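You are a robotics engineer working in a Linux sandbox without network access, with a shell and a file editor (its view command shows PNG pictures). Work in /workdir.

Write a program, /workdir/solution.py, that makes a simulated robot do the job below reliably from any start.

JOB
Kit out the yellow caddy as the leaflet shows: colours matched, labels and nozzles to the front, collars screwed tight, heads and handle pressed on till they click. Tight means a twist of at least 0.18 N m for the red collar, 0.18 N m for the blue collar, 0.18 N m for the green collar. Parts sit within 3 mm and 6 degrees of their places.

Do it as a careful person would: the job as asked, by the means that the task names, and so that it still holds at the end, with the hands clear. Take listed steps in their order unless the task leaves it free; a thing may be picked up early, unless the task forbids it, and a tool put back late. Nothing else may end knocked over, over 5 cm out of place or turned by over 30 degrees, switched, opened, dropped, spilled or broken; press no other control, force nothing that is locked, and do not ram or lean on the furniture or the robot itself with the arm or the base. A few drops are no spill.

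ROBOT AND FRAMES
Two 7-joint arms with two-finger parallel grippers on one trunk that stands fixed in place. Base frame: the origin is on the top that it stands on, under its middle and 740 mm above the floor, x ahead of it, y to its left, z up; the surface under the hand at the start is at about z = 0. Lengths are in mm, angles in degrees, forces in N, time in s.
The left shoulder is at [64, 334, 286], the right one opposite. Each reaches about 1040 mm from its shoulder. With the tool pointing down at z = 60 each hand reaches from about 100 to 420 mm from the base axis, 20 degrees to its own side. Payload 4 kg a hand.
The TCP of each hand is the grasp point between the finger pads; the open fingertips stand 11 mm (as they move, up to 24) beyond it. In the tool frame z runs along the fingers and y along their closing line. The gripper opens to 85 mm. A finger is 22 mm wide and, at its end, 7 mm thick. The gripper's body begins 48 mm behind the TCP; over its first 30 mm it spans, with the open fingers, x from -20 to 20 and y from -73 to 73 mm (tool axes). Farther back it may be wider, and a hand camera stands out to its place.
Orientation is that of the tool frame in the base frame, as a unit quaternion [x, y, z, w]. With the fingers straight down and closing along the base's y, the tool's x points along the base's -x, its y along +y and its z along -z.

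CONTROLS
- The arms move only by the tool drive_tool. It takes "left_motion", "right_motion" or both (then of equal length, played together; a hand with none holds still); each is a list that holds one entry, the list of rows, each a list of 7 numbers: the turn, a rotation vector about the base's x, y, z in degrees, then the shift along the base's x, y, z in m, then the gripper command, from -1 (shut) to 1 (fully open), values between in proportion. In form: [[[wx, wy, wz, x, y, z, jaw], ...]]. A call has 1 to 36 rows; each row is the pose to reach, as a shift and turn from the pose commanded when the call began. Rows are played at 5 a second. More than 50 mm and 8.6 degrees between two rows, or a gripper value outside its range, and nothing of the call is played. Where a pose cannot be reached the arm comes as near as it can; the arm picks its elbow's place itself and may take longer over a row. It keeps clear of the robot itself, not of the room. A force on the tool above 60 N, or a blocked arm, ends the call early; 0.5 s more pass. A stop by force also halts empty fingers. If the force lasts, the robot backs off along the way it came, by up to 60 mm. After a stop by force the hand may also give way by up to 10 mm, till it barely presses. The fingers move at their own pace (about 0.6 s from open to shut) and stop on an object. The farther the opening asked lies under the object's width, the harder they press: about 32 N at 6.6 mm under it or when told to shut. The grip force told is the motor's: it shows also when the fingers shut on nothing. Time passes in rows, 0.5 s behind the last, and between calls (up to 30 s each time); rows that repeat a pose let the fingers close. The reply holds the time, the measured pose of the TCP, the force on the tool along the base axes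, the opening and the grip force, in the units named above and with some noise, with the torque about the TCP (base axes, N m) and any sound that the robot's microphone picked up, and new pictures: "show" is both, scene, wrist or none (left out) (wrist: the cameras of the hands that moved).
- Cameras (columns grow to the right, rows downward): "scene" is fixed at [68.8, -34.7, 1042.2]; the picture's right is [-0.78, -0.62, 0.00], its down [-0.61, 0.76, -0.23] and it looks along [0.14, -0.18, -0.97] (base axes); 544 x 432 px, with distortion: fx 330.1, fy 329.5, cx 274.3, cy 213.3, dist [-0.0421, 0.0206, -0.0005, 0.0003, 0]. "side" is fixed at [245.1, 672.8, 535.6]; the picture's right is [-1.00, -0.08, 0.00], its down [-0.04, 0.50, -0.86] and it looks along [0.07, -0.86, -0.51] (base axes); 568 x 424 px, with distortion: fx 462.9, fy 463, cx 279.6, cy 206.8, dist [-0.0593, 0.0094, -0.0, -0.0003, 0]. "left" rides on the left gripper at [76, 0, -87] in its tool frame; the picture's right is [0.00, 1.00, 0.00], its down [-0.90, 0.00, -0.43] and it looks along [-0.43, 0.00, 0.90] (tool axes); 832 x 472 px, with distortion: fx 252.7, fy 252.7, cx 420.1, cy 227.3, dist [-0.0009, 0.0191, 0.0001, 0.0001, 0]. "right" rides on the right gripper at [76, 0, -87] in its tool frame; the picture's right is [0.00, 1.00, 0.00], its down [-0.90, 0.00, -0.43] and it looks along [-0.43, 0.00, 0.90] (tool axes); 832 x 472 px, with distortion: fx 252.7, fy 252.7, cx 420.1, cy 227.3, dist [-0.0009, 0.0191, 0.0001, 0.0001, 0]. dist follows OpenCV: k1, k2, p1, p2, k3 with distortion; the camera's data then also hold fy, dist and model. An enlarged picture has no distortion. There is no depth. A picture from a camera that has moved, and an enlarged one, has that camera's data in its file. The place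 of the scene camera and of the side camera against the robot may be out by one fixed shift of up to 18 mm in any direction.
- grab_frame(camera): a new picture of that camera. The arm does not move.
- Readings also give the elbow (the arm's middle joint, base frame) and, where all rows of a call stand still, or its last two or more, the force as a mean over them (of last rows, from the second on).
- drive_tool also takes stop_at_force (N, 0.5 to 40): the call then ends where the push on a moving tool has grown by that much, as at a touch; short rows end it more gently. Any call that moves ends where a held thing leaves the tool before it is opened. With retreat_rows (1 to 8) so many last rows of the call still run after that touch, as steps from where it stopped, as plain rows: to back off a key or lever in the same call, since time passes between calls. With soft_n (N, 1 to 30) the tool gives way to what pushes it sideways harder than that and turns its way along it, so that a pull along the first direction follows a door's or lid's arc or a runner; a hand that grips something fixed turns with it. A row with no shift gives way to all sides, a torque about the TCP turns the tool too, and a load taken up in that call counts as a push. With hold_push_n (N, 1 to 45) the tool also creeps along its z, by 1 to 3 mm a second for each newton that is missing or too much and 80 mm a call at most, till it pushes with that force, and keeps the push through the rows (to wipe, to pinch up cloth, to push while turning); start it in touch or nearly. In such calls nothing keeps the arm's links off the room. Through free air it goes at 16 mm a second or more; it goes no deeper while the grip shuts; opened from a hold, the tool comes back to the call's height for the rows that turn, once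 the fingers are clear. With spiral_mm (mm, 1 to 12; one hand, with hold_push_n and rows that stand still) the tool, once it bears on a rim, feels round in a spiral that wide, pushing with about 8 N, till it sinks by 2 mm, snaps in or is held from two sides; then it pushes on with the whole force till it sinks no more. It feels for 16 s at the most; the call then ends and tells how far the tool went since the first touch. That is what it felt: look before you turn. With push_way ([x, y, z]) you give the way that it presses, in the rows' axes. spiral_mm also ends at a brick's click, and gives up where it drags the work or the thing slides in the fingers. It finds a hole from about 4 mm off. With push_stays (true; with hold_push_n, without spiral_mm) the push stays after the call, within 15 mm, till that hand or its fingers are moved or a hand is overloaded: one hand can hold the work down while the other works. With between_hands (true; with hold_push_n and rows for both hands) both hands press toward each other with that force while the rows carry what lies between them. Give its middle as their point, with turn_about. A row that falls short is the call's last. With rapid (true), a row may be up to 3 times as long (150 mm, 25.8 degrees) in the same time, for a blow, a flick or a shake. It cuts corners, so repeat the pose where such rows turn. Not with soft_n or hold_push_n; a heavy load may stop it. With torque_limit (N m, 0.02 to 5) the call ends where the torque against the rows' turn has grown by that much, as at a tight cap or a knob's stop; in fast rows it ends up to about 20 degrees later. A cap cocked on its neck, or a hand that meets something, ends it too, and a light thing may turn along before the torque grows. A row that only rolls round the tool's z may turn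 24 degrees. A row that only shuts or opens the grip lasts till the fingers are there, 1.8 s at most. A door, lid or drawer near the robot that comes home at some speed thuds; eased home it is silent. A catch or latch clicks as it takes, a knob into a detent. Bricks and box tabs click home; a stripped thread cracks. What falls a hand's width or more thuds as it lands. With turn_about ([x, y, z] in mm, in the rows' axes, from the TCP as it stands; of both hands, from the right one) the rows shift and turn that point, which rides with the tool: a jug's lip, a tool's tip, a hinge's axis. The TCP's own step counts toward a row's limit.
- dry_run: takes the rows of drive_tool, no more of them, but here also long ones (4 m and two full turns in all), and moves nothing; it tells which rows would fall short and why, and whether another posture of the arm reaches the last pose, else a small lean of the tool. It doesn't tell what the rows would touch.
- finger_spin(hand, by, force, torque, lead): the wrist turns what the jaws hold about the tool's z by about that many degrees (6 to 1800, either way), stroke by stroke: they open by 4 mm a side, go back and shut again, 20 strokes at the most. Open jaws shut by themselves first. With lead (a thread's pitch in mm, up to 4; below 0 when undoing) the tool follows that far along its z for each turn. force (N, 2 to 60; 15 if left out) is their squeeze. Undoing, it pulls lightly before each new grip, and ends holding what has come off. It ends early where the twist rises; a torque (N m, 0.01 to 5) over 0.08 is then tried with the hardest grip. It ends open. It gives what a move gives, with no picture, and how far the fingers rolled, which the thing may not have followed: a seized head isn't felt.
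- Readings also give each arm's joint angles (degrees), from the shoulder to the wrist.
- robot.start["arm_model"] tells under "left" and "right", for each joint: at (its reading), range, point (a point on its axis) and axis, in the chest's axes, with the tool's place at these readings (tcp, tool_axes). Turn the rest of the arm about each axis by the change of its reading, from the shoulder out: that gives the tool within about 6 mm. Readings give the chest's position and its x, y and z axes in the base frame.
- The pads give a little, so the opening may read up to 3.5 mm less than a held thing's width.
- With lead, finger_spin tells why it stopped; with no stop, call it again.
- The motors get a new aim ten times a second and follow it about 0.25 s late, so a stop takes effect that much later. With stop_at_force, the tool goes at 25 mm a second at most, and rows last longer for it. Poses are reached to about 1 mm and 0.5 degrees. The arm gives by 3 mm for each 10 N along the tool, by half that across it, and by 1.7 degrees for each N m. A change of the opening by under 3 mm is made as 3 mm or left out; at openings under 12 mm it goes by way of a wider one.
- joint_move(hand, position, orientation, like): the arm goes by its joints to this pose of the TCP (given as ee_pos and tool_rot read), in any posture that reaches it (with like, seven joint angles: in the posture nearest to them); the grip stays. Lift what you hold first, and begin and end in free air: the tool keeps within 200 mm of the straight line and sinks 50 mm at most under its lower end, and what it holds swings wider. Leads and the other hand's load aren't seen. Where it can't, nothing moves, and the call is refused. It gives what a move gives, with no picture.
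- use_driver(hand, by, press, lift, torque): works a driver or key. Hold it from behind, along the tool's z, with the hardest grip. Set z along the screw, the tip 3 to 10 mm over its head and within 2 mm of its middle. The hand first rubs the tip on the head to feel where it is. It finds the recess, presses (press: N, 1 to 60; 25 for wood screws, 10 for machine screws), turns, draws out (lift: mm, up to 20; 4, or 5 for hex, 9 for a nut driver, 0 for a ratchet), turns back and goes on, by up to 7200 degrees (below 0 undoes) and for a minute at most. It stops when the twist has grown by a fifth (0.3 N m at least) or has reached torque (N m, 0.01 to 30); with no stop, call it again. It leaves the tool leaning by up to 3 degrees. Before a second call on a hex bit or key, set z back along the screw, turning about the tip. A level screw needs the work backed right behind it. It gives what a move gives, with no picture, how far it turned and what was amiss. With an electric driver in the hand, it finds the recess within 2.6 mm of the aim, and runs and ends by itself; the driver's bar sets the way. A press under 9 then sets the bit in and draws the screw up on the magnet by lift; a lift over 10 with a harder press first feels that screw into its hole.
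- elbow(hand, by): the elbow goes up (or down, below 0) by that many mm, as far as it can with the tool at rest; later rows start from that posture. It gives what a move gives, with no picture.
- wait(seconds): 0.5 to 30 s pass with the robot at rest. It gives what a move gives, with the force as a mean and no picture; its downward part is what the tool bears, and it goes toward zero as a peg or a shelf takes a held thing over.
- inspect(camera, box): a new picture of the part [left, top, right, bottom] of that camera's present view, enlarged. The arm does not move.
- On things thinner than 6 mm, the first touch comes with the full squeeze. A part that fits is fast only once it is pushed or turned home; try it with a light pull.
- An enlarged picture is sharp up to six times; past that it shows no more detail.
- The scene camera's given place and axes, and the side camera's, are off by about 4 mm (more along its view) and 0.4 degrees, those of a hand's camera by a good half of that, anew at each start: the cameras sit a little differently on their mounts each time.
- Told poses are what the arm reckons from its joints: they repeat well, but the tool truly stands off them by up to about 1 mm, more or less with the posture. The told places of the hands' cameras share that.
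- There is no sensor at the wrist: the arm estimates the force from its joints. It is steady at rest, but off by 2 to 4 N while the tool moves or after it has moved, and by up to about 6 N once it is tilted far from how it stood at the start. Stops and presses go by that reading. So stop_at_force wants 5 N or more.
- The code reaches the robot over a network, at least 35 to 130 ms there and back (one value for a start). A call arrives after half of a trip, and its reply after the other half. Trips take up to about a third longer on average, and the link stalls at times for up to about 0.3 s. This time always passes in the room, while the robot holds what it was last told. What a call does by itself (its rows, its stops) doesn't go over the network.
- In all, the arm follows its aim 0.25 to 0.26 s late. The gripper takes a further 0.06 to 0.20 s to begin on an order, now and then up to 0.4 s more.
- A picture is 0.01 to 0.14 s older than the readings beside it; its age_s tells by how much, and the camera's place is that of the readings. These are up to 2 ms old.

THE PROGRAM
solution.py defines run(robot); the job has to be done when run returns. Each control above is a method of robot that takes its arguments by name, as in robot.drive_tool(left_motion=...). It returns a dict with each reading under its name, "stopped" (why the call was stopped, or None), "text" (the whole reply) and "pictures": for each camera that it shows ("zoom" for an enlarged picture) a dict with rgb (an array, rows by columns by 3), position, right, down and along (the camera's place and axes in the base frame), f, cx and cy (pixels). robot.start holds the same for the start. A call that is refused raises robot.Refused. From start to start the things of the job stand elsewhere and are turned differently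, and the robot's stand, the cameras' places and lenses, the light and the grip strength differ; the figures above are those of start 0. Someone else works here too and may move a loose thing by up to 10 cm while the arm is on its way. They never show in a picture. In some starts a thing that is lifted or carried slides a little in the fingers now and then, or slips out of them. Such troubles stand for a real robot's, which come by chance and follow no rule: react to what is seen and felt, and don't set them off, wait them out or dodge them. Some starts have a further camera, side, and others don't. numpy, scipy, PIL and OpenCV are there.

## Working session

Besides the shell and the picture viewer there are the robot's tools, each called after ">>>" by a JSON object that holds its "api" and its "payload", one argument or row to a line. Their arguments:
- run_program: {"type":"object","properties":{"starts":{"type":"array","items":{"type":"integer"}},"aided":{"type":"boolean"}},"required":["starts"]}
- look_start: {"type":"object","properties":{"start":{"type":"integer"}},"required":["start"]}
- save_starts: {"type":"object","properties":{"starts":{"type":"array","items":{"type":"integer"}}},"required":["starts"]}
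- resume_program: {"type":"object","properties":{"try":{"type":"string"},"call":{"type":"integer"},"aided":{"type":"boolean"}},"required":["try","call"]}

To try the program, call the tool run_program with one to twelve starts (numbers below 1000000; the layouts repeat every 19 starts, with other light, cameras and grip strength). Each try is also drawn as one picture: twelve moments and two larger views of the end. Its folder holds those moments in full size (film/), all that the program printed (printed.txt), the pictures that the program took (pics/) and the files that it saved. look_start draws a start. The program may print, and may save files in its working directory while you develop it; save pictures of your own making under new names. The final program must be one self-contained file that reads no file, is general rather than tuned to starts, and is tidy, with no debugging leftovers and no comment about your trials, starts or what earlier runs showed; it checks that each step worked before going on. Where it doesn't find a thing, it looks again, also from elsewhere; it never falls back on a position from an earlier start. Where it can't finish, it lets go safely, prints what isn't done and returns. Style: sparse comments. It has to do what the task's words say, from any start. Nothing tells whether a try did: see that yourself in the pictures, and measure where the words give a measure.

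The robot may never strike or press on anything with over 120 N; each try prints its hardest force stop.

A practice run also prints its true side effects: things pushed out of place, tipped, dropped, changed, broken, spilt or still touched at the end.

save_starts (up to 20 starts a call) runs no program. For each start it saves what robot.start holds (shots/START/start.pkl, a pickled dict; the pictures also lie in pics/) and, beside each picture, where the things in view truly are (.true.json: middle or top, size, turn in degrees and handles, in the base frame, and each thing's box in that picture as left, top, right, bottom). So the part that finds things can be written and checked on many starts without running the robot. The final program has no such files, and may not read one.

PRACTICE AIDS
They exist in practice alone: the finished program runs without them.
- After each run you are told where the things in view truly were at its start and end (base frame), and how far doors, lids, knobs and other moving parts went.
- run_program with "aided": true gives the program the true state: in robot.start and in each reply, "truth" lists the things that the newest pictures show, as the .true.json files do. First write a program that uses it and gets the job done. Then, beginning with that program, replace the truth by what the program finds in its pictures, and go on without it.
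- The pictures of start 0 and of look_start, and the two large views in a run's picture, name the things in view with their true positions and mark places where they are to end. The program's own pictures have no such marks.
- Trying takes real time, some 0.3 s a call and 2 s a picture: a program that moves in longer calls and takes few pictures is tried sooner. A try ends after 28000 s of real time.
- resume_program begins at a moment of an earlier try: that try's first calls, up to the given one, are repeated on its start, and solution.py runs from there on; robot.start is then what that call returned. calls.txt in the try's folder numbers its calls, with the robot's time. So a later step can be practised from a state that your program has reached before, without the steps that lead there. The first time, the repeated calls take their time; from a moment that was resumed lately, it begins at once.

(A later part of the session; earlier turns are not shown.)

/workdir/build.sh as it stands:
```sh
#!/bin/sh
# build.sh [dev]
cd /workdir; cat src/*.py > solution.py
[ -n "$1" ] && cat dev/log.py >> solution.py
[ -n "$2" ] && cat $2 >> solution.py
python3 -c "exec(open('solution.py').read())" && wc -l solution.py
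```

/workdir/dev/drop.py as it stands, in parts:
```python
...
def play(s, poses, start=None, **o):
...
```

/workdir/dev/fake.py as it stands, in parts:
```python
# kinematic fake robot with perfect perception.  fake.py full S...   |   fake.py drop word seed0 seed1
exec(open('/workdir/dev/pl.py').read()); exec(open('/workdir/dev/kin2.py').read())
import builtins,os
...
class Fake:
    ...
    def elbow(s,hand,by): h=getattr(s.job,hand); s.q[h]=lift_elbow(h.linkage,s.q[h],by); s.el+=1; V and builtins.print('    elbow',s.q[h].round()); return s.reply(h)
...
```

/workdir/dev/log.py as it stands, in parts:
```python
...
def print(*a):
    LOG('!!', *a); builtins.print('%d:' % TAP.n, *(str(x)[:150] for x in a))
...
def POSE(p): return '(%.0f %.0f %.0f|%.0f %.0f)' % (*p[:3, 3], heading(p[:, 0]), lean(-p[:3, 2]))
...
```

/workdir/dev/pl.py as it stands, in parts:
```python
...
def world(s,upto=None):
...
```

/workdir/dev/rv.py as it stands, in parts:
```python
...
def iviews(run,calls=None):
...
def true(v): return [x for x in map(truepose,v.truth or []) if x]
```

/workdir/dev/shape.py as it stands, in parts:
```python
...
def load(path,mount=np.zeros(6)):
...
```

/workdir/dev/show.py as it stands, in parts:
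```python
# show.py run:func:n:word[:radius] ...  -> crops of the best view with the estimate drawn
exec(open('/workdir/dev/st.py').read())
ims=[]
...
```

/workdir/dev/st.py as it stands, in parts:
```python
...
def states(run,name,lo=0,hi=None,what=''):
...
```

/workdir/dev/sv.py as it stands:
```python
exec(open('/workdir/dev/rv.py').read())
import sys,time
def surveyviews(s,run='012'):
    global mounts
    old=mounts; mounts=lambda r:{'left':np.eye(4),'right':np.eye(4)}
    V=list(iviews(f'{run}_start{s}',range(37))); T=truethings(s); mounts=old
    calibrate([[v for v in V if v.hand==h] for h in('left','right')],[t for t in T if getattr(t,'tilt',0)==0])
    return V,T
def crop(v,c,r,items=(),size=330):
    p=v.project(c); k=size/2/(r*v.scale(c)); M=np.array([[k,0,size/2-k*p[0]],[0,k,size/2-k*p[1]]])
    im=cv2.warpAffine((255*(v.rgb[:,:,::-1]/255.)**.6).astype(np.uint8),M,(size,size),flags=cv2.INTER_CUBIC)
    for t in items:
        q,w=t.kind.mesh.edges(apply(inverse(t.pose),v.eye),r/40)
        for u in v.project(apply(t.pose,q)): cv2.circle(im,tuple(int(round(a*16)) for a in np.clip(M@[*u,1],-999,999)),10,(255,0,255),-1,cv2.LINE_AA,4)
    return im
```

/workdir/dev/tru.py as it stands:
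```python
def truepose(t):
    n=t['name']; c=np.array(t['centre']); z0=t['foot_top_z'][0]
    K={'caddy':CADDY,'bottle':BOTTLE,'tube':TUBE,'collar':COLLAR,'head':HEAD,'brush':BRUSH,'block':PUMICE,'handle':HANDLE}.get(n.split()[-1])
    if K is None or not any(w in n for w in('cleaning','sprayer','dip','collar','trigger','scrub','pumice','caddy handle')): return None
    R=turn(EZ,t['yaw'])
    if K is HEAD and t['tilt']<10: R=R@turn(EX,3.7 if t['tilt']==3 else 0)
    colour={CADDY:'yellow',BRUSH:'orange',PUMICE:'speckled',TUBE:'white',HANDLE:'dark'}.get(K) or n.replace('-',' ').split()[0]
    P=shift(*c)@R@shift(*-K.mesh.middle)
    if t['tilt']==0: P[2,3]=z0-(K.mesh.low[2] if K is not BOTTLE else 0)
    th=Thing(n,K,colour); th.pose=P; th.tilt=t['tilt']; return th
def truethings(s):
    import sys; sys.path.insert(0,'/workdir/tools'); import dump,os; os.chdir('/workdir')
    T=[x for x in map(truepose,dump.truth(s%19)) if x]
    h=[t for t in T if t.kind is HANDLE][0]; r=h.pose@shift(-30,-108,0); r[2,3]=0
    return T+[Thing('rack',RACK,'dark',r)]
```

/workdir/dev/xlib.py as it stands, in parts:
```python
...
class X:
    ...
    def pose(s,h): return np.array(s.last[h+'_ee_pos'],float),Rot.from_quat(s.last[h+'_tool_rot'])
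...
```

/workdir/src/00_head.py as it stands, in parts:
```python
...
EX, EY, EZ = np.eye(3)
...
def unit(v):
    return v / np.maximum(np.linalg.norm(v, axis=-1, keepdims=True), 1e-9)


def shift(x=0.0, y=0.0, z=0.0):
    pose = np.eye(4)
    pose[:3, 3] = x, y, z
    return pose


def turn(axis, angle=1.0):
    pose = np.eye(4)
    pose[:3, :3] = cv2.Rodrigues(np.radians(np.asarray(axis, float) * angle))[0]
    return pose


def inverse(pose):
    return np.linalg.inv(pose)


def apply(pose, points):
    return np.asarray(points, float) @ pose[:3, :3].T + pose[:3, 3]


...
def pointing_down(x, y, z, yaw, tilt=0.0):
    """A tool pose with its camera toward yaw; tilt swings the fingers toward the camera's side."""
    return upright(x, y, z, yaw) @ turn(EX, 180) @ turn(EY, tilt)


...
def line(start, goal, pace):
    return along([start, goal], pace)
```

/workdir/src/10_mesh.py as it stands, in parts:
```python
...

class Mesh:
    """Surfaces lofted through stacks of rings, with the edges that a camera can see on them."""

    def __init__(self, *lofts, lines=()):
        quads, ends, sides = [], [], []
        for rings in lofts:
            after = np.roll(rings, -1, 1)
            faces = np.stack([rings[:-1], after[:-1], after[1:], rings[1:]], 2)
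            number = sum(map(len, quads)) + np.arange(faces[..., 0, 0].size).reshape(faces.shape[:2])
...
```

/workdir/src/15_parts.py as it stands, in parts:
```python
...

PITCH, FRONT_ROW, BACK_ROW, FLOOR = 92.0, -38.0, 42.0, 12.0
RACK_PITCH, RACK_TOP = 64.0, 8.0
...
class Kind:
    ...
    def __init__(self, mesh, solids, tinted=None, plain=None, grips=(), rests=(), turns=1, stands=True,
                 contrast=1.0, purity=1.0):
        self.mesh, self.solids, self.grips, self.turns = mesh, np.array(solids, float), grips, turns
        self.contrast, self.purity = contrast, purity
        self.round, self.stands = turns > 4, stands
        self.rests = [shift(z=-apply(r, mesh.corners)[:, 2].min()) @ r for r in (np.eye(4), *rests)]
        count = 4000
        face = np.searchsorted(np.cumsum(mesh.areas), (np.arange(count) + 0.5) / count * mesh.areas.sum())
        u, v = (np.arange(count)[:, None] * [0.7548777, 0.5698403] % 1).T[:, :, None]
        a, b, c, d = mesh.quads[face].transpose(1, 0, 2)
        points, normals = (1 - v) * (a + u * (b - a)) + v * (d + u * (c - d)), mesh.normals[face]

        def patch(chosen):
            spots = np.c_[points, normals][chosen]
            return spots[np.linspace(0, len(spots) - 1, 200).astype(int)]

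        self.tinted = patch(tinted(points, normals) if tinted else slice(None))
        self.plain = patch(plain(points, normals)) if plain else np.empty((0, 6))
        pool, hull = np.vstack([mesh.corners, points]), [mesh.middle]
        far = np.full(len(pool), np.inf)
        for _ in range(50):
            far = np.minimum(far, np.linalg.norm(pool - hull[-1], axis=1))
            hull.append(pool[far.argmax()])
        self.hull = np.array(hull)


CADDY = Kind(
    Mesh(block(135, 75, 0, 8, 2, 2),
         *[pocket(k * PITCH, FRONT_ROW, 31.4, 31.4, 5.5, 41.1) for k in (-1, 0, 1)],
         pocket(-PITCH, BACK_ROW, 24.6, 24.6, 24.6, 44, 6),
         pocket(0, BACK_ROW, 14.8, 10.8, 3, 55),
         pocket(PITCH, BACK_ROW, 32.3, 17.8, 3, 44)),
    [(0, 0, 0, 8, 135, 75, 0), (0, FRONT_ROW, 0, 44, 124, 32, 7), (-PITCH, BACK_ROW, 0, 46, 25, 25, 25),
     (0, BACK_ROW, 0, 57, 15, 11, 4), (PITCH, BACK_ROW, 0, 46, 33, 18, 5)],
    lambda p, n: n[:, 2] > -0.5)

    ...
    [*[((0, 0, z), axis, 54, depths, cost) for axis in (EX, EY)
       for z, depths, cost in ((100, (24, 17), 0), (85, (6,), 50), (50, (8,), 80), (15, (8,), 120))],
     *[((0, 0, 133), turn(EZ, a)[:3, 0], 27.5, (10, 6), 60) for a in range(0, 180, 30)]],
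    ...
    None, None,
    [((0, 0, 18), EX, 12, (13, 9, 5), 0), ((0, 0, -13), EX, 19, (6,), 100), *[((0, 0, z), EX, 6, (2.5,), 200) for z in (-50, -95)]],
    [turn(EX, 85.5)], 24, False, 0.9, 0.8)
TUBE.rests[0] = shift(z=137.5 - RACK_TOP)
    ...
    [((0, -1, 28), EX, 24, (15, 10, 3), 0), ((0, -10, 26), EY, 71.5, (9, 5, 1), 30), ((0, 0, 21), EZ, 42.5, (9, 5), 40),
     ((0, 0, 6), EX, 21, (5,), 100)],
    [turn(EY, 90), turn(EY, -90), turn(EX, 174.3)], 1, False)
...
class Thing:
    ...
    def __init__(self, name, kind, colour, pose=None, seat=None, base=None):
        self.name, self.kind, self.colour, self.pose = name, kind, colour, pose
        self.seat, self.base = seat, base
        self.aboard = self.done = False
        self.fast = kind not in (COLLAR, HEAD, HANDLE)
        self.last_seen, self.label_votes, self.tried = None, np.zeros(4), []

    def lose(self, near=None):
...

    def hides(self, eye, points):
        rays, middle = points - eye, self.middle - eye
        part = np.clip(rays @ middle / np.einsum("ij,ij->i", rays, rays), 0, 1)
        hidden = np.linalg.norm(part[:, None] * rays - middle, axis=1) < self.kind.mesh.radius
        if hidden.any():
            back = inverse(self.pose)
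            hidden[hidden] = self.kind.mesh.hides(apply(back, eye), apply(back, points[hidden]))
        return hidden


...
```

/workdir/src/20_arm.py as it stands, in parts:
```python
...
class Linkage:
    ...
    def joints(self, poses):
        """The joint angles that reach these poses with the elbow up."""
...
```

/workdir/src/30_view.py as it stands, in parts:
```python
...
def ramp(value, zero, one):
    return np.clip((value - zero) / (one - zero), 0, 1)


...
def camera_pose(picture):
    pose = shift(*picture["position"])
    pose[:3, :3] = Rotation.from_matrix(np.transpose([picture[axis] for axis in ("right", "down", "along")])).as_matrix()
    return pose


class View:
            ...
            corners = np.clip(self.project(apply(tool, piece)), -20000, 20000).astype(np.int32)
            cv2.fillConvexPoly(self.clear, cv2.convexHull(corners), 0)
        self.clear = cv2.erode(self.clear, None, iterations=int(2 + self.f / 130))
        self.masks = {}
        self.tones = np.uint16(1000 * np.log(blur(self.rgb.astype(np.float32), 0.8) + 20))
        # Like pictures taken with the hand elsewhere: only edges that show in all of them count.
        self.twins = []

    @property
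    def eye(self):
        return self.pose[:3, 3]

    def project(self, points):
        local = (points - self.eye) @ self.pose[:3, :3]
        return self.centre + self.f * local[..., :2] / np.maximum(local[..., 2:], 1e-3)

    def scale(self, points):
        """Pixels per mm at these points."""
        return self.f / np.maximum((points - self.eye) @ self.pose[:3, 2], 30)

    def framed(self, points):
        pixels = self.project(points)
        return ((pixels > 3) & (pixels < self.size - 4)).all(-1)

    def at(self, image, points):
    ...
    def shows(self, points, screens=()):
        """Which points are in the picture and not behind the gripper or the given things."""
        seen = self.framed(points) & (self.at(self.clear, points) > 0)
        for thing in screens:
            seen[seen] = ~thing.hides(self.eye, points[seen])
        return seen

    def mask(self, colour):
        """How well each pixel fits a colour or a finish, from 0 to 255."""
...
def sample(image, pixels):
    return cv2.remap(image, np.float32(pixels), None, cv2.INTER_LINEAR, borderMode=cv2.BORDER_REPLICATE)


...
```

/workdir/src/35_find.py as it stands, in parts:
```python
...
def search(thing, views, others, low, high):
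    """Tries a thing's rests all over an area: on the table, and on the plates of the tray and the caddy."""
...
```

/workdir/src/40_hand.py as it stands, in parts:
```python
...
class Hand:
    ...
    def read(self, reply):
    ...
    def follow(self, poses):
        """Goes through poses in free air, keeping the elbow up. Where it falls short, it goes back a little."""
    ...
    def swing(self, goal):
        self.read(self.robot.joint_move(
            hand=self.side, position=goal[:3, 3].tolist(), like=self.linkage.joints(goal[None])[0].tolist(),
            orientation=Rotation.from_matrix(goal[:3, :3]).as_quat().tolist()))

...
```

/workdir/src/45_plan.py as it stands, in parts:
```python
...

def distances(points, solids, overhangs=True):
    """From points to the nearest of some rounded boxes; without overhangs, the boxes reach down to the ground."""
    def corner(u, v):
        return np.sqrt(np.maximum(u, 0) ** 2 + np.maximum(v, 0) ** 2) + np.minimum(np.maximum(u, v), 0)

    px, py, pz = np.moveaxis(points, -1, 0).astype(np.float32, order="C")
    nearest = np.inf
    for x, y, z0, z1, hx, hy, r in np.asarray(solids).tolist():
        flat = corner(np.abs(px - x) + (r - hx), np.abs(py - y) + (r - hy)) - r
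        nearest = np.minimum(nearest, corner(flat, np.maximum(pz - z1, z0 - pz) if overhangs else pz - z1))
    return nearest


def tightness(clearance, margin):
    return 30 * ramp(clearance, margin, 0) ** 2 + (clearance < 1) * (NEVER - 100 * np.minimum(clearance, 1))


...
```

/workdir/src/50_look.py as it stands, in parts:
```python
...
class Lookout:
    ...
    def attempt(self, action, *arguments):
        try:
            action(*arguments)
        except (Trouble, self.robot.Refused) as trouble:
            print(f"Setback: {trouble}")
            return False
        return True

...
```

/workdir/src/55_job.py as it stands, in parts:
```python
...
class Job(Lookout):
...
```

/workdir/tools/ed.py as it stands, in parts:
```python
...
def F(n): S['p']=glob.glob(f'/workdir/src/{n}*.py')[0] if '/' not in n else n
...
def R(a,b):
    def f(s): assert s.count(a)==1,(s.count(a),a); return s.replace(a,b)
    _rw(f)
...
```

View /tmp/a.png

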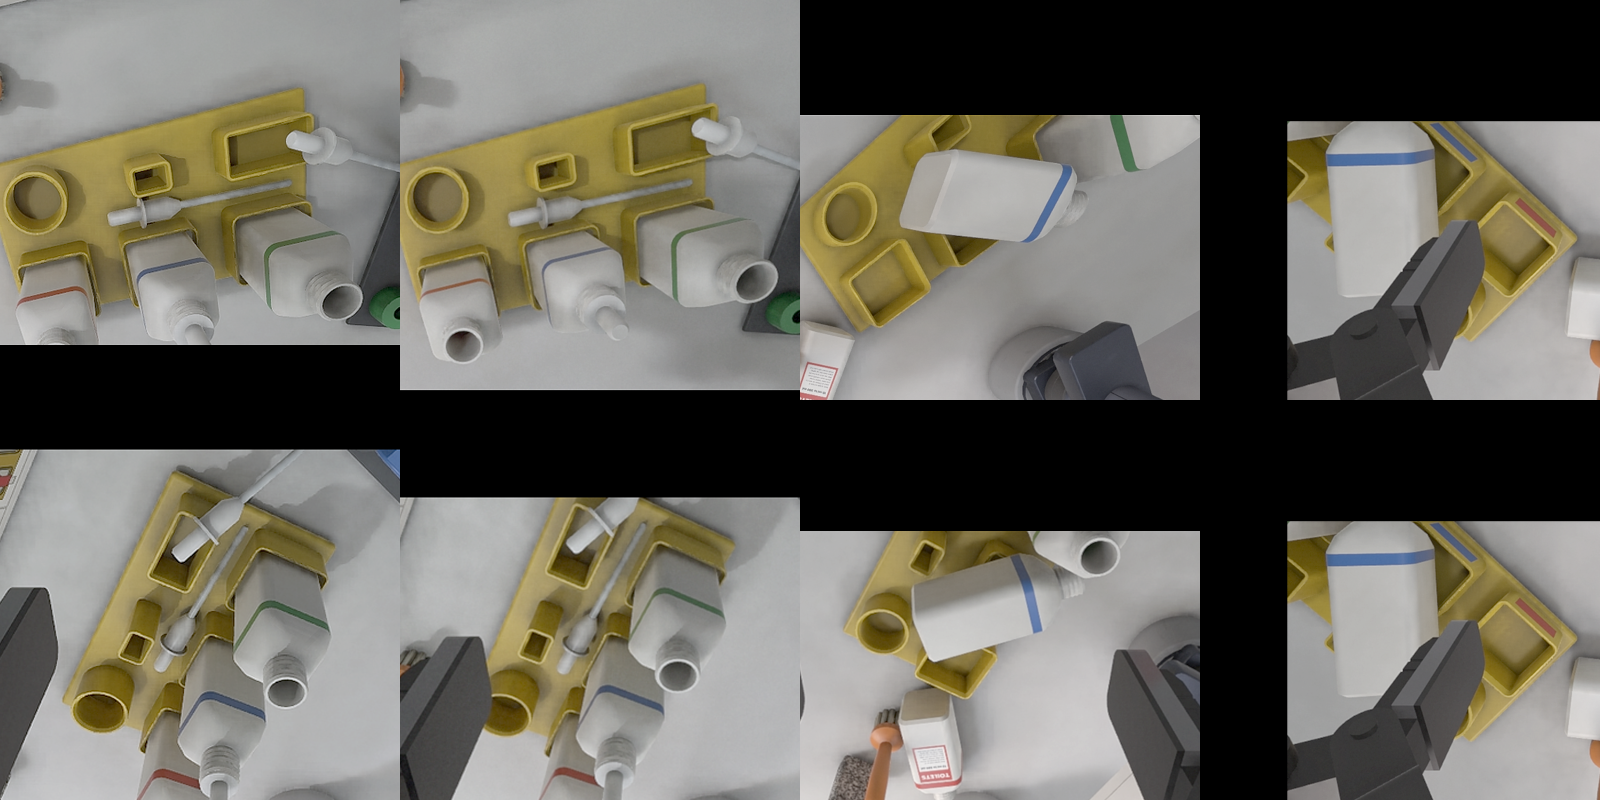

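```bash
cd /workdir; export OMP_NUM_THREADS=1 OPENBLAS_NUM_THREADS=1; cat dev/shape.py | head -32; python3 - <<'E'
import json,glob
for s in (12,):
    seen=set()
    for f in glob.glob(f'shots/{s}/pics/*.true.json'):
        d=json.load(open(f)); d=d if isinstance(d,list) else d.get('things',d)
        for x in d:
            if x['name'] not in seen and not any(w in x['name'] for w in('collar','head','tube','bottle')): seen.add(x['name']); print({k:v for k,v in x.items() if k!='box'})
E
grep -l "glance True" runs/01[4-9]*/log.txt; grep -h "glance True" -B2 runs/01[4-9]*/log.txt | cut -c1-160 | head -20
```

```text
import pickle,glob
for f in sorted(glob.glob('/workdir/src/*.py'))+['/workdir/dev/tru.py']: exec(compile(open(f).read(),f,'exec'))
np.set_printoptions(precision=2,suppress=True,linewidth=150)
def load(path,mount=np.zeros(6)):
    import re
    p=pickle.load(open(path+'.pkl','rb')); s=int(re.search(r'start(\d+)',path).group(1))
    if len(p)>2:
        r=p[2]; h=min(('left','right'),key=lambda h:np.linalg.norm(p[0]['position']-r[h+'_ee_pos'])); w=r[h+'_width']; tool=toolpose(r,h)
    else:
        h='left'; w=85; tool=shift(*p[0]['position']); tool[:3,:3]=np.transpose([p[0][k] for k in('right','down','along')]); tool=tool@inverse(LENS)
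    cast=colour_cast(pickle.load(open(f'/workdir/shots/{s}/start.pkl','rb'))['pictures'][h]['rgb'])
    v=View(p[0],tool,w,nudged(np.eye(4),mount),cast); v.hand=h; v.truth=p[1]; v.name=path.split('/')[-1]; return v
def draw(v,items,g=0.6):
    im=(255*(v.rgb[:,:,::-1]/255.)**g).astype(np.uint8).copy()
    for mesh,pose in [(x.kind.mesh,x.pose) if hasattr(x,'kind') else x for x in items]:
        p,w=mesh.edges(apply(inverse(pose),v.eye),max(0.5,4*np.linalg.norm(apply(pose,mesh.middle)-v.eye)/v.f))
        for u in v.project(apply(pose,p)):
            if abs(u).max()<3000: cv2.circle(im,tuple(int(round(a*16)) for a in u),12,(255,0,255),-1,cv2.LINE_AA,4)
    return im
def sheet(ims,cols=2,out='/tmp/a.png',sc=1):
    ims=[cv2.resize(i,(int(832*sc),int(474*sc)),interpolation=cv2.INTER_AREA) for i in ims]
    while len(ims)%cols: ims.append(ims[0]*0)
    cv2.imwrite(out,np.vstack([np.hstack(ims[i:i+cols]) for i in range(0,len(ims),cols)]))
def shapefit(jobs,P,free,mount,fitmount=False,widths=(2,1.5,1,0.7,0.5,0.4,0.3),prior=3.):
    """jobs: list of (views, make(P)->(mesh,pose))"""
    P=dict(P); mount=np.array(mount,float)
    for wd in widths:
        rows=[]
        for views,make in jobs:
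            mesh,pose=make(P); alts=[make({**P,k:P[k]+0.05}) for k in free]
            for v in views:
                v.pose=v.told@nudged(np.eye(4),mount) if not hasattr(v,'fixed') else v.pose
{'name': 'cleaning caddy', 'centre': [293.0, 158.0, 29.0], 'size': [270.0, 150.0, 57.0], 'yaw': -86.0, 'tilt': 0, 'foot_top_z': [0.0, 57.0]}
{'name': 'scrubbing brush', 'centre': [419.0, 280.0, 59.0], 'size': [38.0, 38.0, 118.0], 'yaw': -65.0, 'tilt': 0, 'foot_top_z': [0.0, 118.0]}
{'name': 'pumice block', 'centre': [389.0, 417.0, 38.0], 'size': [55.0, 26.0, 75.0], 'yaw': -54.0, 'tilt': 0, 'foot_top_z': [0.0, 75.0]}
{'name': 'caddy handle', 'centre': [350.0, -203.0, 125.0], 'size': [100.0, 20.0, 234.0], 'yaw': -104.0, 'tilt': 0, 'foot_top_z': [8.0, 242.0]}
runs/014_start0/log.txt
runs/014_start3/log.txt
runs/015_start43/log.txt
runs/015_start53/log.txt
runs/016_start43/log.txt
 213   380    route right (254 -150 280|-13 0) cost 7 z [260.8 280. ] q3 -28
 218   384     spot red dip tube True at [248.1  35.3 103.4] yaw 92 lean 0.1 ERR [0.1 0.3 0.4] -0.0 (tilt 0) sup 0.64
 218   384    glance True sup 0.75
--
 317   614    swing left (278 -84 320|-89 0)
 323   617     spot green collar True at [247.1 281.8  -1.8] yaw -1 lean 14.5 ERR [  0.1  25.8 -18.8] -0.0 (tilt 90) sup 0.51
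 323   617    glance True sup 0.80
--
 240   530    route right (255 -203 280|18 8) cost 19 z [419.7 280. ] q3 11
 245   533     spot blue collar True at [ 265.3 -169.8   10.6] yaw -0 lean 0.0 ERR [-1.7  0.2 -8.4] 0.0 (tilt 0) sup 0.92
 245   533    glance True sup 0.92
--
 379   851    elbow {'hand': 'right', 'by': 19.97327388151143} -148.4 None
 384   854     spot red head True at [ 287.  -472.3   29. ] yaw -111 lean 27.1 ERR [-6.  -2.3 15. ] 173.9 (tilt 93) sup 0.50
 384   854    glance True sup 0.69
--
 265   477    route right (237 -143 280|38 0) cost 4 z [419.6 280. ] q3 3
 270   480     spot red collar True at [237.6 -96.8  18.6] yaw 0 lean 0.0 ERR [ 0.6  0.2 -0.4] 0.0 (tilt 0) sup 0.83
 270   480    glance True sup 0.83
```

```bash
cd /workdir; export OMP_NUM_THREADS=1 OPENBLAS_NUM_THREADS=1; ls runs | tr '\n' ' ' | cut -c1-1500; echo; cat > /tmp/t.py <<'E'
exec(open('/workdir/dev/st.py').read())
import os
ims=[]
for s in range(19,38):
    run=[r for r in('012','011','010') if os.path.exists(f'runs/{r}_start{s}/replies.pkl')]
    if not run: print('none',s); ims.append(np.zeros((100,420,3),np.uint8)); continue
    mounts=lambda r:{'left':np.eye(4),'right':np.eye(4)}
    V=list(iviews(f'{run[0]}_start{s}',range(37))); T=truethings(s); c=[t for t in T if t.kind is CADDY][0]
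    g=np.array([[(x,-31.4+FRONT_ROW,z) for x in np.linspace(-140,140,420)] for z in np.linspace(55,-11,100)]); P=apply(c.pose,g)
    m=apply(c.pose,[(k*92,-70,25) for k in(-1,0,1)])
    v=max(V,key=lambda v:(v.shows(m,[t for t in T if t is not c])*np.clip(unit(m-v.eye)@c.pose[:3,1],0,.4)).sum())
    im=sample(v.rgb,v.project(P))[:,:,::-1].copy(); cv2.putText(im,str(s%19),(2,14),0,.5,(255,255,255)); ims.append(im)
ims.append(ims[0]*0); ims.append(ims[0]*0)
cv2.imwrite('/tmp/a.png',np.vstack([np.hstack(ims[i:i+3]) for i in range(0,21,3)]))
E
python3 /tmp/t.py
```

```text
002_start0 003_start0 004_start15 005_start0 006_start10 007_start10 008_start10 009_start12 009_start15 009_start16 009_start2 009_start5 009_start8 010_start0 011_start10 011_start17 011_start6 011_start9 012_start19 012_start20 012_start21 012_start22 012_start23 012_start24 012_start26 012_start27 012_start30 012_start31 012_start34 012_start35 013_start3 014_start0 014_start15 014_start3 014_start5 015_start38 015_start41 015_start43 015_start53 016_start38 016_start42 016_start43 016_start53 017_start53 018_start53 019_start39 019_start40 019_start44 019_start46 019_start52 019_start54 020_start52 021_start45 021_start46 021_start47 021_start48 021_start50 021_start51 

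none 25
none 28
none 29
none 32
none 33
none 36
none 37
```

View /tmp/a.png

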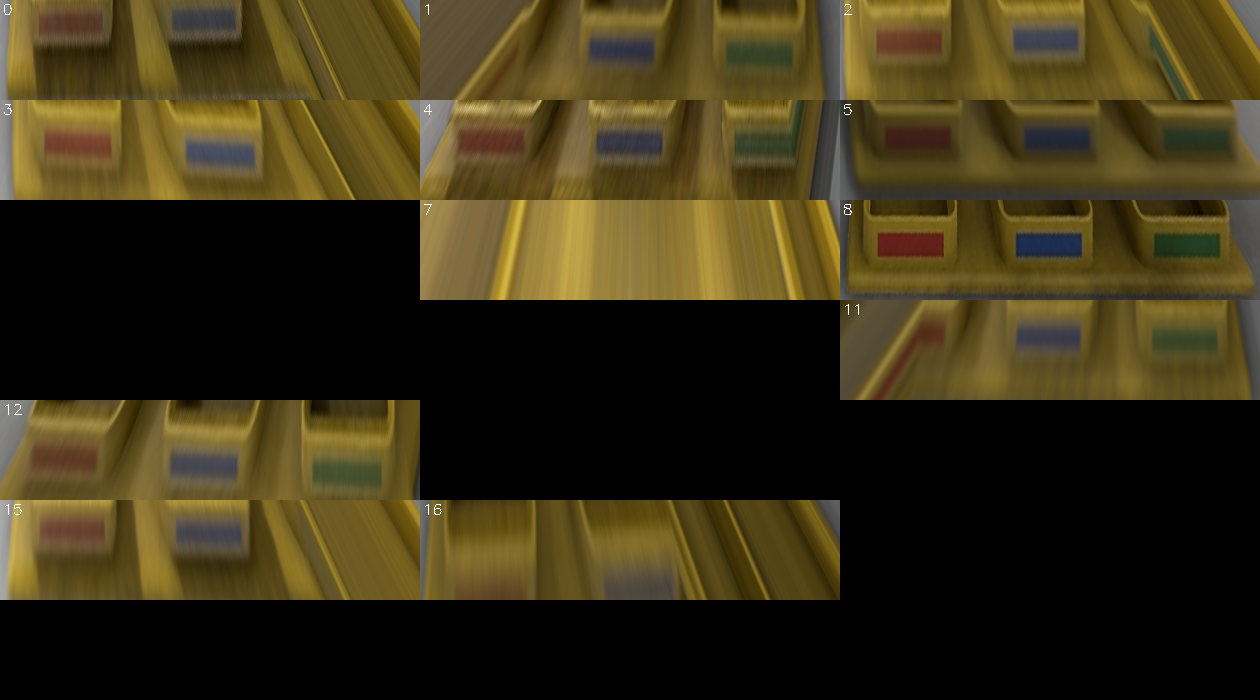

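```bash
cd /workdir; cp -r src /tmp/src_021; cat > dev/x_unwind.py <<'E'

def work(s):
    r=s.right; s.left.swing(s.left.home); s.left.follow(line(s.left.pose,s.left.perch,45)); r.swing(r.home)
    for P in (pointing_down(123,107,420,135), pointing_down(250,0,420,170), pointing_down(250,0,420,-120)):
        r.follow(line(r.pose,P,35)); r.follow(line(r.pose,r.home,35)); print(r.joints, r.elbow)
        s.attempt(r.swing,r.pose); print(' ->',r.joints, r.elbow, TAP.clock)
    r.follow(line(r.pose,pointing_down(319,115,400,130),35)); r.follow(line(r.pose,pointing_down(232,-108,340,-60),35)); print(r.joints,r.elbow)
    s.attempt(r.swing,r.pose); print(' ->',r.joints, r.elbow)
    for p in line(r.pose,r.home,35): r.play([p]); print(POSE(r.pose),r.joints[:3],r.elbow, r.linkage.joints(r.pose[None])[0,:2])
Job.work=work
E
./build.sh dev dev/x_unwind.py
```

```text
1855 solution.py
```

>>> {"api": "run_program", "payload": {
  "starts": [3],
  "aided": true
}}

```text
start 3: the program ran to its end; ended at 96 s after 40 calls; force stops 0; side effects: none; picture: runs/022_start3/film.png
truly, at the start (base frame, mm): cleaning caddy middle [317.0, -81.0, 29.0], turned -88.0 degrees; red-banded sprayer bottle middle [394.0, 154.0, 70.0], turned 65.0 degrees; dip tube middle [332.0, -299.0, 88.0], turned -94.0 degrees; blue-banded sprayer bottle middle [156.0, 260.0, 70.0], turned 56.0 degrees; dip tube middle [327.0, -362.0, 88.0], turned -94.0 degrees; green-banded sprayer bottle middle [457.0, 18.0, 70.0], turned -56.0 degrees; dip tube middle [322.0, -426.0, 88.0], turned -94.0 degrees; scrubbing brush middle [443.0, 241.0, 59.0], turned 144.0 degrees; pumice block middle [292.0, 160.0, 38.0], turned 125.0 degrees; red collar middle [159.0, -352.0, 19.0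], turned -128.0 degrees; red trigger head middle [247.0, -421.0, 46.0], turned -94.0 degrees; blue collar middle [175.0, -416.0, 19.0], turned -94.0 degrees; blue trigger head middle [256.0, -293.0, 46.0], turned -94.0 degrees; green collar middle [184.0, -288.0, 19.0], turned -94.0 degrees; green trigger head middle [252.0, -357.0, 46.0], turned -94.0 degrees; caddy handle middle [388.0, -397.0, 125.0], turned -94.0 degrees
truly, at the end (base frame, mm): cleaning caddy middle [317.0, -81.0, 29.0], turned -88.0 degrees; red-banded sprayer bottle middle [394.0, 154.0, 70.0], turned 65.0 degrees; dip tube middle [332.0, -299.0, 88.0], turned -94.0 degrees; blue-banded sprayer bottle middle [156.0, 260.0, 70.0], turned 56.0 degrees; dip tube middle [327.0, -362.0, 88.0], turned -94.0 degrees; green-banded sprayer bottle middle [457.0, 18.0, 70.0], turned -56.0 degrees; dip tube middle [322.0, -426.0, 88.0], turned -94.0 degrees; scrubbing brush middle [443.0, 241.0, 59.0], turned 144.0 degrees; pumice block middle [292.0, 160.0, 38.0], turned 125.0 degrees; red collar middle [159.0, -352.0, 19.0], turned -128.0 degrees; red trigger head middle [247.0, -421.0, 46.0], turned -94.0 degrees; blue collar middle [175.0, -416.0, 19.0], turned -94.0 degrees; blue trigger head middle [256.0, -293.0, 46.0], turned -94.0 degrees; green collar middle [184.0, -288.0, 19.0], turned -94.0 degrees; green trigger head middle [252.0, -357.0, 46.0], turned -94.0 degrees; caddy handle middle [388.0, -397.0, 125.0], turned -94.0 degrees
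9: [  9.2   6.8  11.3  79.5  -1.1 104.1   2.1] [ 112.1 -327.   703.1]
10:  -> [  3.1   6.9   4.   79.3  -0.4 104.    1.1] [ 111.1 -333.2  704. ] 33.8
16: [ -0.2   6.9   0.1  79.3   0.1 103.9   0.1] [ 109.9 -336.   704. ]
17:  -> [ -0.1   6.8   0.   79.3   0.3 103.9   0.2] [ 110.1 -335.2  704. ] 47.0
21: [ 36.5   7.2  43.7  80.6  -3.9 104.    7. ] [ 109.9 -301.8  703.1]
22:  -> [  4.3   6.3   5.3  79.7  -0.3 103.6   1.1] [ 106.9 -331.9  704.3] 59.8
31: Setback: 400.61790504479563 is not a number from -400 to 400
40: Not done: red bottle, blue bottle, green bottle, red dip tube, blue dip tube, green dip tube, red collar, blue collar, green collar, red head, blue he
```

```bash
cd /workdir; export OMP_NUM_THREADS=1 OPENBLAS_NUM_THREADS=1; cat > /tmp/t.py <<'E'
exec(open('/workdir/dev/pl.py').read())
ims=[]
for s in range(19):
    job,_=world(s); b=job.bench; lo=min(b.sides.min(),b.ground[:,1].min(),-394)
    p=job.robot.start['pictures']['right']; C=camera_pose(p)
    g=np.array([[(x,y,0) for y in np.arange(-350,-760,-1.)] for x in np.arange(480,280,-2.)]); l=(g-C[:3,3])@C[:3,:3]
    im=sample(p['rgb'],p['f']*l[...,:2]/l[...,2:]+[p['cx'],p['cy']])[:,:,::-1].copy(); im=cv2.normalize(im,None,0,255,cv2.NORM_MINMAX)
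    for y in range(-400,-760,-50): cv2.line(im,(-350-y,92),(-350-y,99),(0,255,255))
    cv2.line(im,(int(-350-lo),0),(int(-350-lo),40),(0,0,255)); cv2.putText(im,'%d %d'%(s,lo),(300,14),0,.5,(0,255,0)); ims.append(im)
ims+= [ims[0]*0]*2
cv2.imwrite('/tmp/a.png',np.vstack([np.hstack(ims[i:i+3]) for i in range(0,21,3)]))
E
python3 /tmp/t.py
```

```text
(no output)
```

View /tmp/a.png

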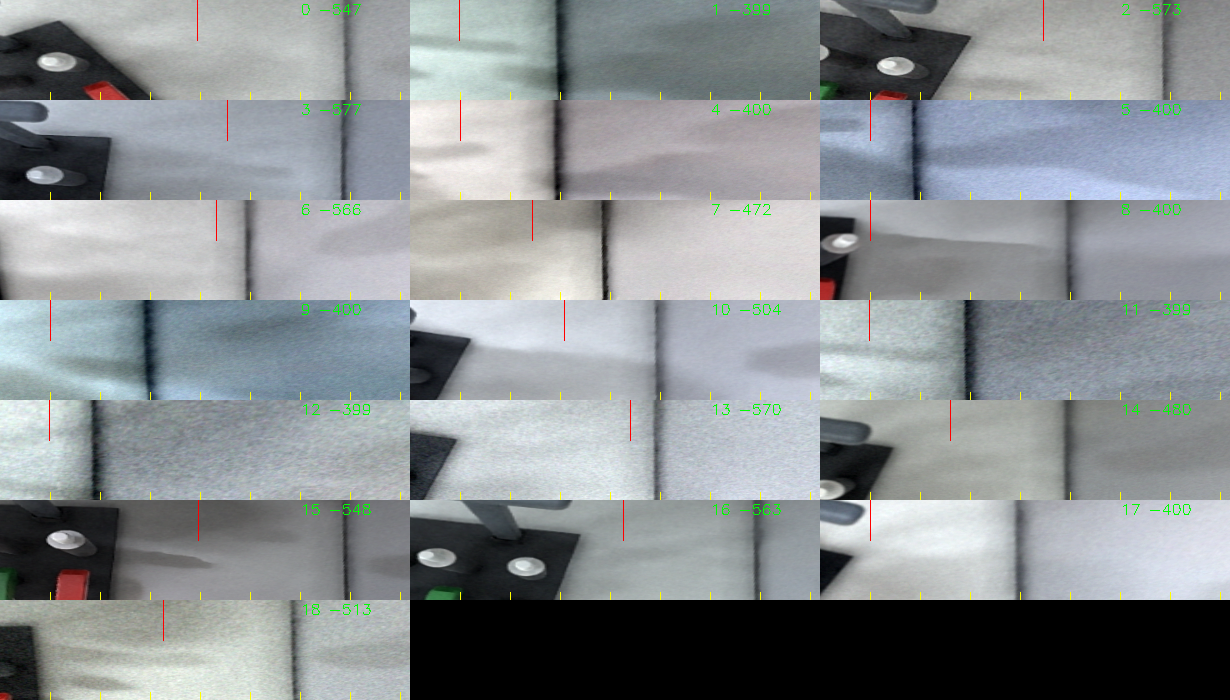

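```bash
cd /workdir; export OMP_NUM_THREADS=1 OPENBLAS_NUM_THREADS=1
cat > /tmp/t.py <<'E'
exec(open('/workdir/dev/st.py').read())
def ridge(v):
    tone=v.tones.min(2); k=int(12*v.f/v.eye[2])|1
    r=cv2.morphologyEx(tone,cv2.MORPH_TOPHAT,cv2.getStructuringElement(cv2.MORPH_ELLIPSE,(k,k)))
    return np.uint8(v.mask('white')*ramp(r.astype(float),25,80))
ims=[]
for run,n,w in (('021_start50',609,'green dip'),('021_start47',0,'dip')):
    job,a,n=next(states(run,'spot',max(n,40),9999,w)); t,vs=a[:2]
    X={(x['name'],tuple(x['centre']),x['tilt']) for v in vs for x in v.truth or [] if 'tube' in x['name'] and x['tilt']>5}
    print(run,n,X,[v.n for v in vs])
    c=np.array(sorted(X)[-1][1],float)
    G=[list(g) for _,g in itertools.groupby(vs,lambda v:tuple(v.eye.round(-1)))]
    for g in G[:2]:
        v=max(g,key=lambda v:v.shows(c+60*np.r_[np.eye(3),-np.eye(3)]).mean()); a=crop(v,c,170,[],400)
        v.rgb=np.dstack([ridge(v)]*3); ims.append(np.vstack([a,crop(v,c,170,[],400)]))
cv2.imwrite('/tmp/a.png',np.hstack(ims))
E
python3 /tmp/t.py
```

```text
021_start50 609 {('dip tube', (319.0, -5.0, 39.0), 69), ('dip tube', (302.0, 117.0, 21.0), 86)} [591, 592, 593, 601, 602, 603, 607, 608, 609]
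021_start47 186 {('dip tube', (167.0, 151.0, 9.0), 86), ('dip tube', (232.0, -46.0, 17.0), 86)} [179, 180, 181, 184, 185, 186]
```

View /tmp/a.png

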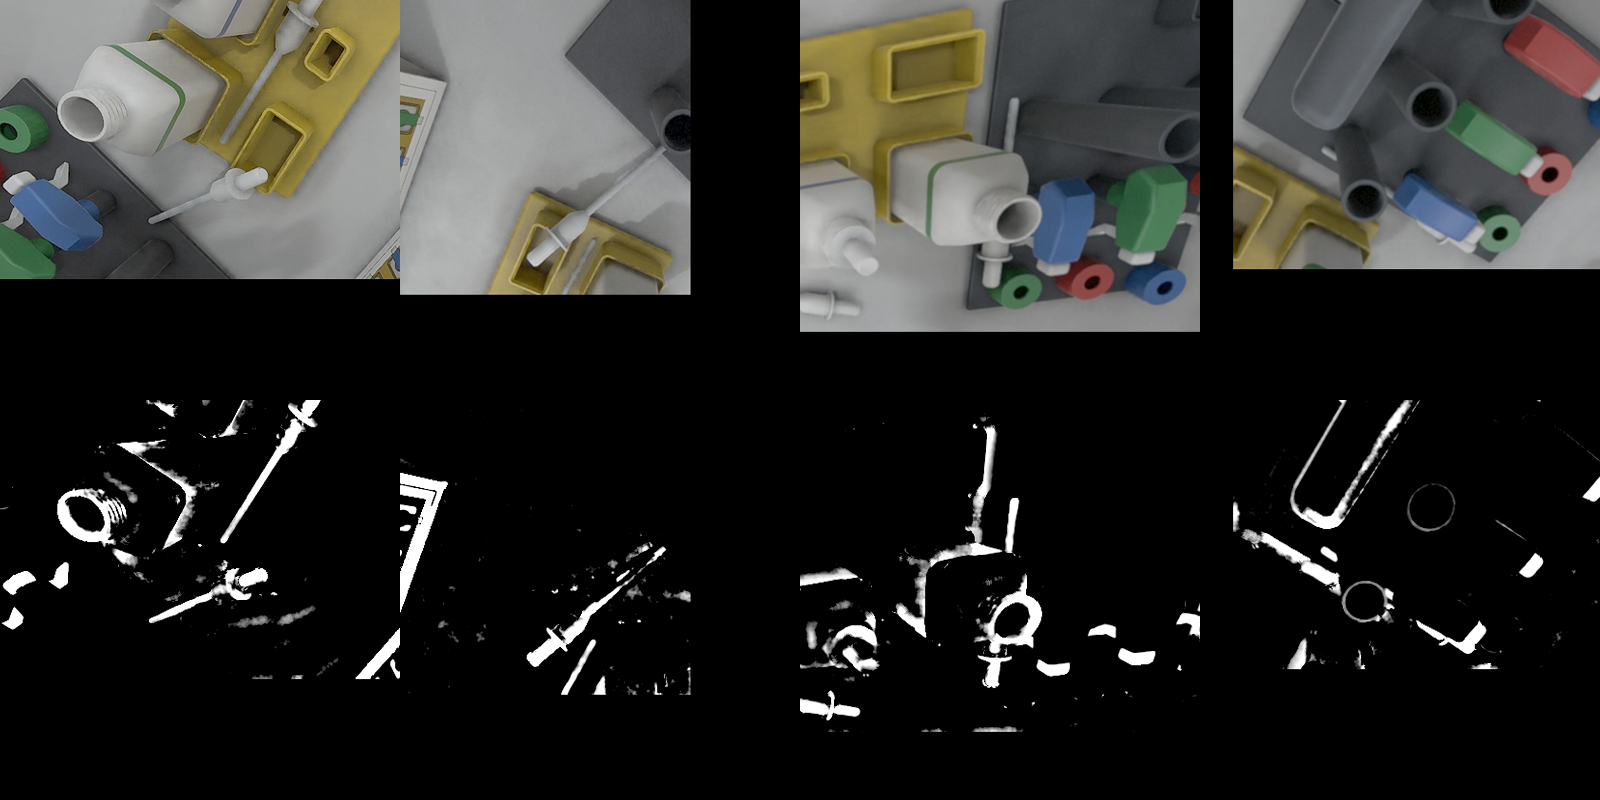

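```bash
cd /workdir; cat > tools/sups.py <<'E'
# sups.py RUNS : lowest supports per function and kind
import sys,re,collections,numpy as np
D=collections.defaultdict(list)
for run in sys.argv[1:]:
    for l in open(run+'/log.txt'):
        w=l.split(); m=re.search(r'(bottle|tube|collar|head|brush|pumice|handle|caddy|tray).*sup (\S+)',l)
        if m and w[2] in('inspect','confirm','check_hold','spot') and 'lost' not in l and 'False' not in l: D[w[2],m[1]].append((float(m[2]),run.split('start')[-1]+':'+w[0]))
for k in sorted(D):
    v=sorted(D[k]); print(*k,len(v),'med %.2f'%np.median([x[0] for x in v]),*['%.2f@%s'%x for x in v[:3]])
E
python3 tools/sups.py runs/016_* runs/019_* runs/021_start4[58]
```

```text
check_hold bottle 45 med 0.87 0.68@46:123 0.68@46:153 0.69@46:190
check_hold brush 11 med 0.80 0.66@45:484 0.76@40:382 0.76@42:405
check_hold collar 33 med 0.83 0.53@52:234 0.57@39:254 0.66@48:236
check_hold handle 16 med 0.65 0.62@40:432 0.63@40:443 0.64@40:435
check_hold head 40 med 0.71 0.62@45:331 0.63@44:357 0.63@44:382
check_hold pumice 15 med 0.80 0.76@40:405 0.76@48:687 0.77@53:445
check_hold tube 33 med 0.61 0.53@52:165 0.54@42:192 0.55@42:162
confirm bottle 107 med 0.77 0.66@44:104 0.67@46:206 0.68@43:48
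confirm brush 13 med 0.82 0.72@45:473 0.77@48:606 0.78@40:374
confirm caddy 383 med 0.69 0.46@39:409 0.48@39:123 0.51@39:533
confirm collar 68 med 0.85 0.62@45:322 0.71@43:335 0.77@43:368
confirm handle 10 med 0.57 0.47@44:452 0.48@42:448 0.51@43:471
confirm head 56 med 0.83 0.74@38:380 0.74@53:364 0.75@48:433
confirm pumice 28 med 0.74 0.49@48:648 0.56@48:648 0.59@48:653
confirm tube 66 med 0.68 0.47@38:224 0.57@48:310 0.58@40:221
inspect bottle 70 med 0.77 0.64@39:123 0.65@43:148 0.66@39:123
inspect brush 11 med 0.81 0.77@40:392 0.78@53:476 0.79@43:461
inspect collar 49 med 0.88 0.80@54:238 0.83@40:283 0.84@43:247
inspect handle 20 med 0.80 0.70@40:486 0.71@52:487 0.72@48:785
inspect head 79 med 0.79 0.63@39:409 0.63@39:409 0.63@39:409
inspect pumice 14 med 0.76 0.67@40:414 0.71@42:388 0.71@43:435
inspect tube 33 med 0.58 0.50@40:138 0.52@52:194 0.54@40:184
spot bottle 36 med 0.64 0.50@54:36 0.53@40:36 0.54@40:36
spot brush 13 med 0.69 0.58@54:36 0.63@38:36 0.65@44:37
spot caddy 12 med 0.52 0.46@40:36 0.48@53:36 0.49@42:37
spot collar 38 med 0.68 0.51@54:36 0.55@54:36 0.57@44:37
spot handle 73 med 0.67 0.45@45:655 0.45@45:737 0.46@45:511
spot head 44 med 0.70 0.53@38:36 0.57@48:458 0.57@54:36
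spot pumice 17 med 0.66 0.44@48:636 0.52@54:36 0.56@48:37
spot tray 12 med 0.57 0.50@38:36 0.52@54:36 0.53@48:37
spot tube 37 med 0.60 0.47@38:36 0.48@40:36 0.49@54:36
```

```bash
cd /workdir; export OMP_NUM_THREADS=1 OPENBLAS_NUM_THREADS=1; cat tools/ed.py; PYTHONPATH=tools python3 - <<'E'
from ed import *
F('15')
R('''        self.rests = [shift(z=-apply(r, mesh.corners)[:, 2].min()) @ r for r in (np.eye(4), *rests)]
''','''        self.rests = [self.grounded(rest) for rest in (np.eye(4), *rests)]
        self.angles = np.arange(0, 360, 6 if mesh.radius > 75 else 15)
        self.slants = [self.grounded(turn(EX, tilt) @ turn(EZ, spin))
                       for tilt in self.angles if 0 < tilt < 180 for spin in range(0, 360 // turns, 90)]
''')
R('''        self.hull = np.array(hull)
''','''        self.hull = np.array(hull)

    def grounded(self, pose):
        return shift(z=-apply(pose, self.mesh.corners)[:, 2].min()) @ pose
''')
R("PITCH, FRONT_ROW, BACK_ROW, FLOOR = 92.0, -38.0, 42.0, 12.0","PITCH, FRONT_ROW, BACK_ROW, FLOOR, RIMS = 92.0, -38.0, 42.0, 12.0, 43.0")
R('''    [(0, 0, 0, 8, 135, 75, 0), (0, FRONT_ROW, 0, 44, 124, 32, 7), (-PITCH, BACK_ROW, 0, 46, 25, 25, 25),
     (0, BACK_ROW, 0, 57, 15, 11, 4), (PITCH, BACK_ROW, 0, 46, 33, 18, 5)],
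    lambda p, n: n[:, 2] > -0.5)''','''    [(0, 0, 0, 8, 135, 75, 0), *[(k * PITCH, FRONT_ROW, 0, 44, 32, 32, 7) for k in (-1, 0, 1)],
     (-PITCH, BACK_ROW, 0, 46, 25, 25, 25), (0, BACK_ROW, 0, 57, 15, 11, 4), (PITCH, BACK_ROW, 0, 46, 33, 18, 5)],
    lambda p, n: n[:, 2] > -0.5, contrast=0.9)''')
R("((100, (24, 17), 0), (85, (6,), 50), (50, (8,), 80), (15, (8,), 120))","((87, (11, 5), 0), (50, (8,), 80), (15, (8,), 120))")
R('''    [((0, 0, 18), EX, 12, (13, 9, 5), 0), ((0, 0, -13), EX, 19, (6,), 100), *[((0, 0, z), EX, 6, (2.5,), 200) for z in (-50, -95)]],''',
'''    [((0, 0, 18), EX, 12, (13, 9, 5), 0), ((0, 0, -13), EX, 19, (6,), 100),
     *[((0, 0, z), EX, 6, (2.5,), 150 - z) for z in range(-45, -125, -15)]],''')
R('''     ((0, 0, 6), EX, 21, (5,), 100)],''','''     *[((0, 0, 3), axis, 21, (4,), 100) for axis in (EX, EY)], ((0, -46, 30), EZ, 13.7, (4,), 200)],''')
R('''        self.last_seen, self.label_votes, self.tried = None, np.zeros(4), []
''','''        self.last_seen, self.label_votes = None, np.zeros(4)
        self.sightings, self.mirages, self.tried, self.stops = [], [], [], []
''')
R('''    def hides(self, eye, points):
        rays, middle''','''    @property
    def hull(self):
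        return apply(self.pose, self.kind.hull)

    def distances(self, points, overhangs=True):
        return distances(apply(inverse(self.pose), points), self.kind.solids, overhangs)

    def hides(self, eye, points):
        rays, middle''')
F('45')
s=open('src/45_plan.py').read(); a=s.index('def distances'); b=s.index('def tightness'); d=s[a:b]
R(d,'')
F('10'); R('class Mesh:',d+'class Mesh:')
E
sed -i 's/apply(\(thing\|guess\)\.pose, \(thing\|guess\)\.kind\.hull)/\1.hull/g' src/3*.py src/4*.py src/5*.py; grep -n "distances(apply(inverse" src/*.py | cut -c1-190; cat dev/tru.py
```

```text
# from ed import *: F('35_find'); R(old,new); B(start,end,new); writes at once
import glob
S={}
def F(n): S['p']=glob.glob(f'/workdir/src/{n}*.py')[0] if '/' not in n else n
def _rw(f): s=open(S['p']).read(); s=f(s); open(S['p'],'w').write(s)
def R(a,b):
    def f(s): assert s.count(a)==1,(s.count(a),a); return s.replace(a,b)
    _rw(f)
def B(a,b,new):
    def f(s):
        assert s.count(a)==1,(s.count(a),a); i=s.index(a); j=s.index(b,i+1) if b else len(s); return s[:i]+new+s[j:]
    _rw(f)
src/15_parts.py:179:        return distances(apply(inverse(self.pose), points), self.kind.solids, overhangs)
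src/45_plan.py:83:                away[near] = distances(apply(inverse(thing.pose), points[near]), thing.kind.solids, lean(thing.pose[:3, 2]) > 10)
src/45_plan.py:101:            cost += tightness((distances(apply(inverse(pose), points), solids) - radii).min(1), 30)
src/45_plan.py:206:            away = distances(apply(inverse(other.pose), spots), other.kind.solids)
src/45_plan.py:222:                if all(distances(apply(inverse(o.pose), hull), o.kind.solids).min() > 12 for o in self.others(thing)):
def truepose(t):
    n=t['name']; c=np.array(t['centre']); z0=t['foot_top_z'][0]
    K={'caddy':CADDY,'bottle':BOTTLE,'tube':TUBE,'collar':COLLAR,'head':HEAD,'brush':BRUSH,'block':PUMICE,'handle':HANDLE}.get(n.split()[-1])
    if K is None or not any(w in n for w in('cleaning','sprayer','dip','collar','trigger','scrub','pumice','caddy handle')): return None
    R=turn(EZ,t['yaw'])
    if K is HEAD and t['tilt']<10: R=R@turn(EX,3.7 if t['tilt']==3 else 0)
    colour={CADDY:'yellow',BRUSH:'orange',PUMICE:'speckled',TUBE:'white',HANDLE:'dark'}.get(K) or n.replace('-',' ').split()[0]
    P=shift(*c)@R@shift(*-K.mesh.middle)
    if t['tilt']==0: P[2,3]=z0-(K.mesh.low[2] if K is not BOTTLE else 0)
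    th=Thing(n,K,colour); th.pose=P; th.tilt=t['tilt']; return th
def truethings(s):
    import sys; sys.path.insert(0,'/workdir/tools'); import dump,os; os.chdir('/workdir')
    T=[x for x in map(truepose,dump.truth(s%19)) if x]
    h=[t for t in T if t.kind is HANDLE][0]; r=h.pose@shift(-30,-108,0); r[2,3]=0
    return T+[Thing('rack',RACK,'dark',r)]
```

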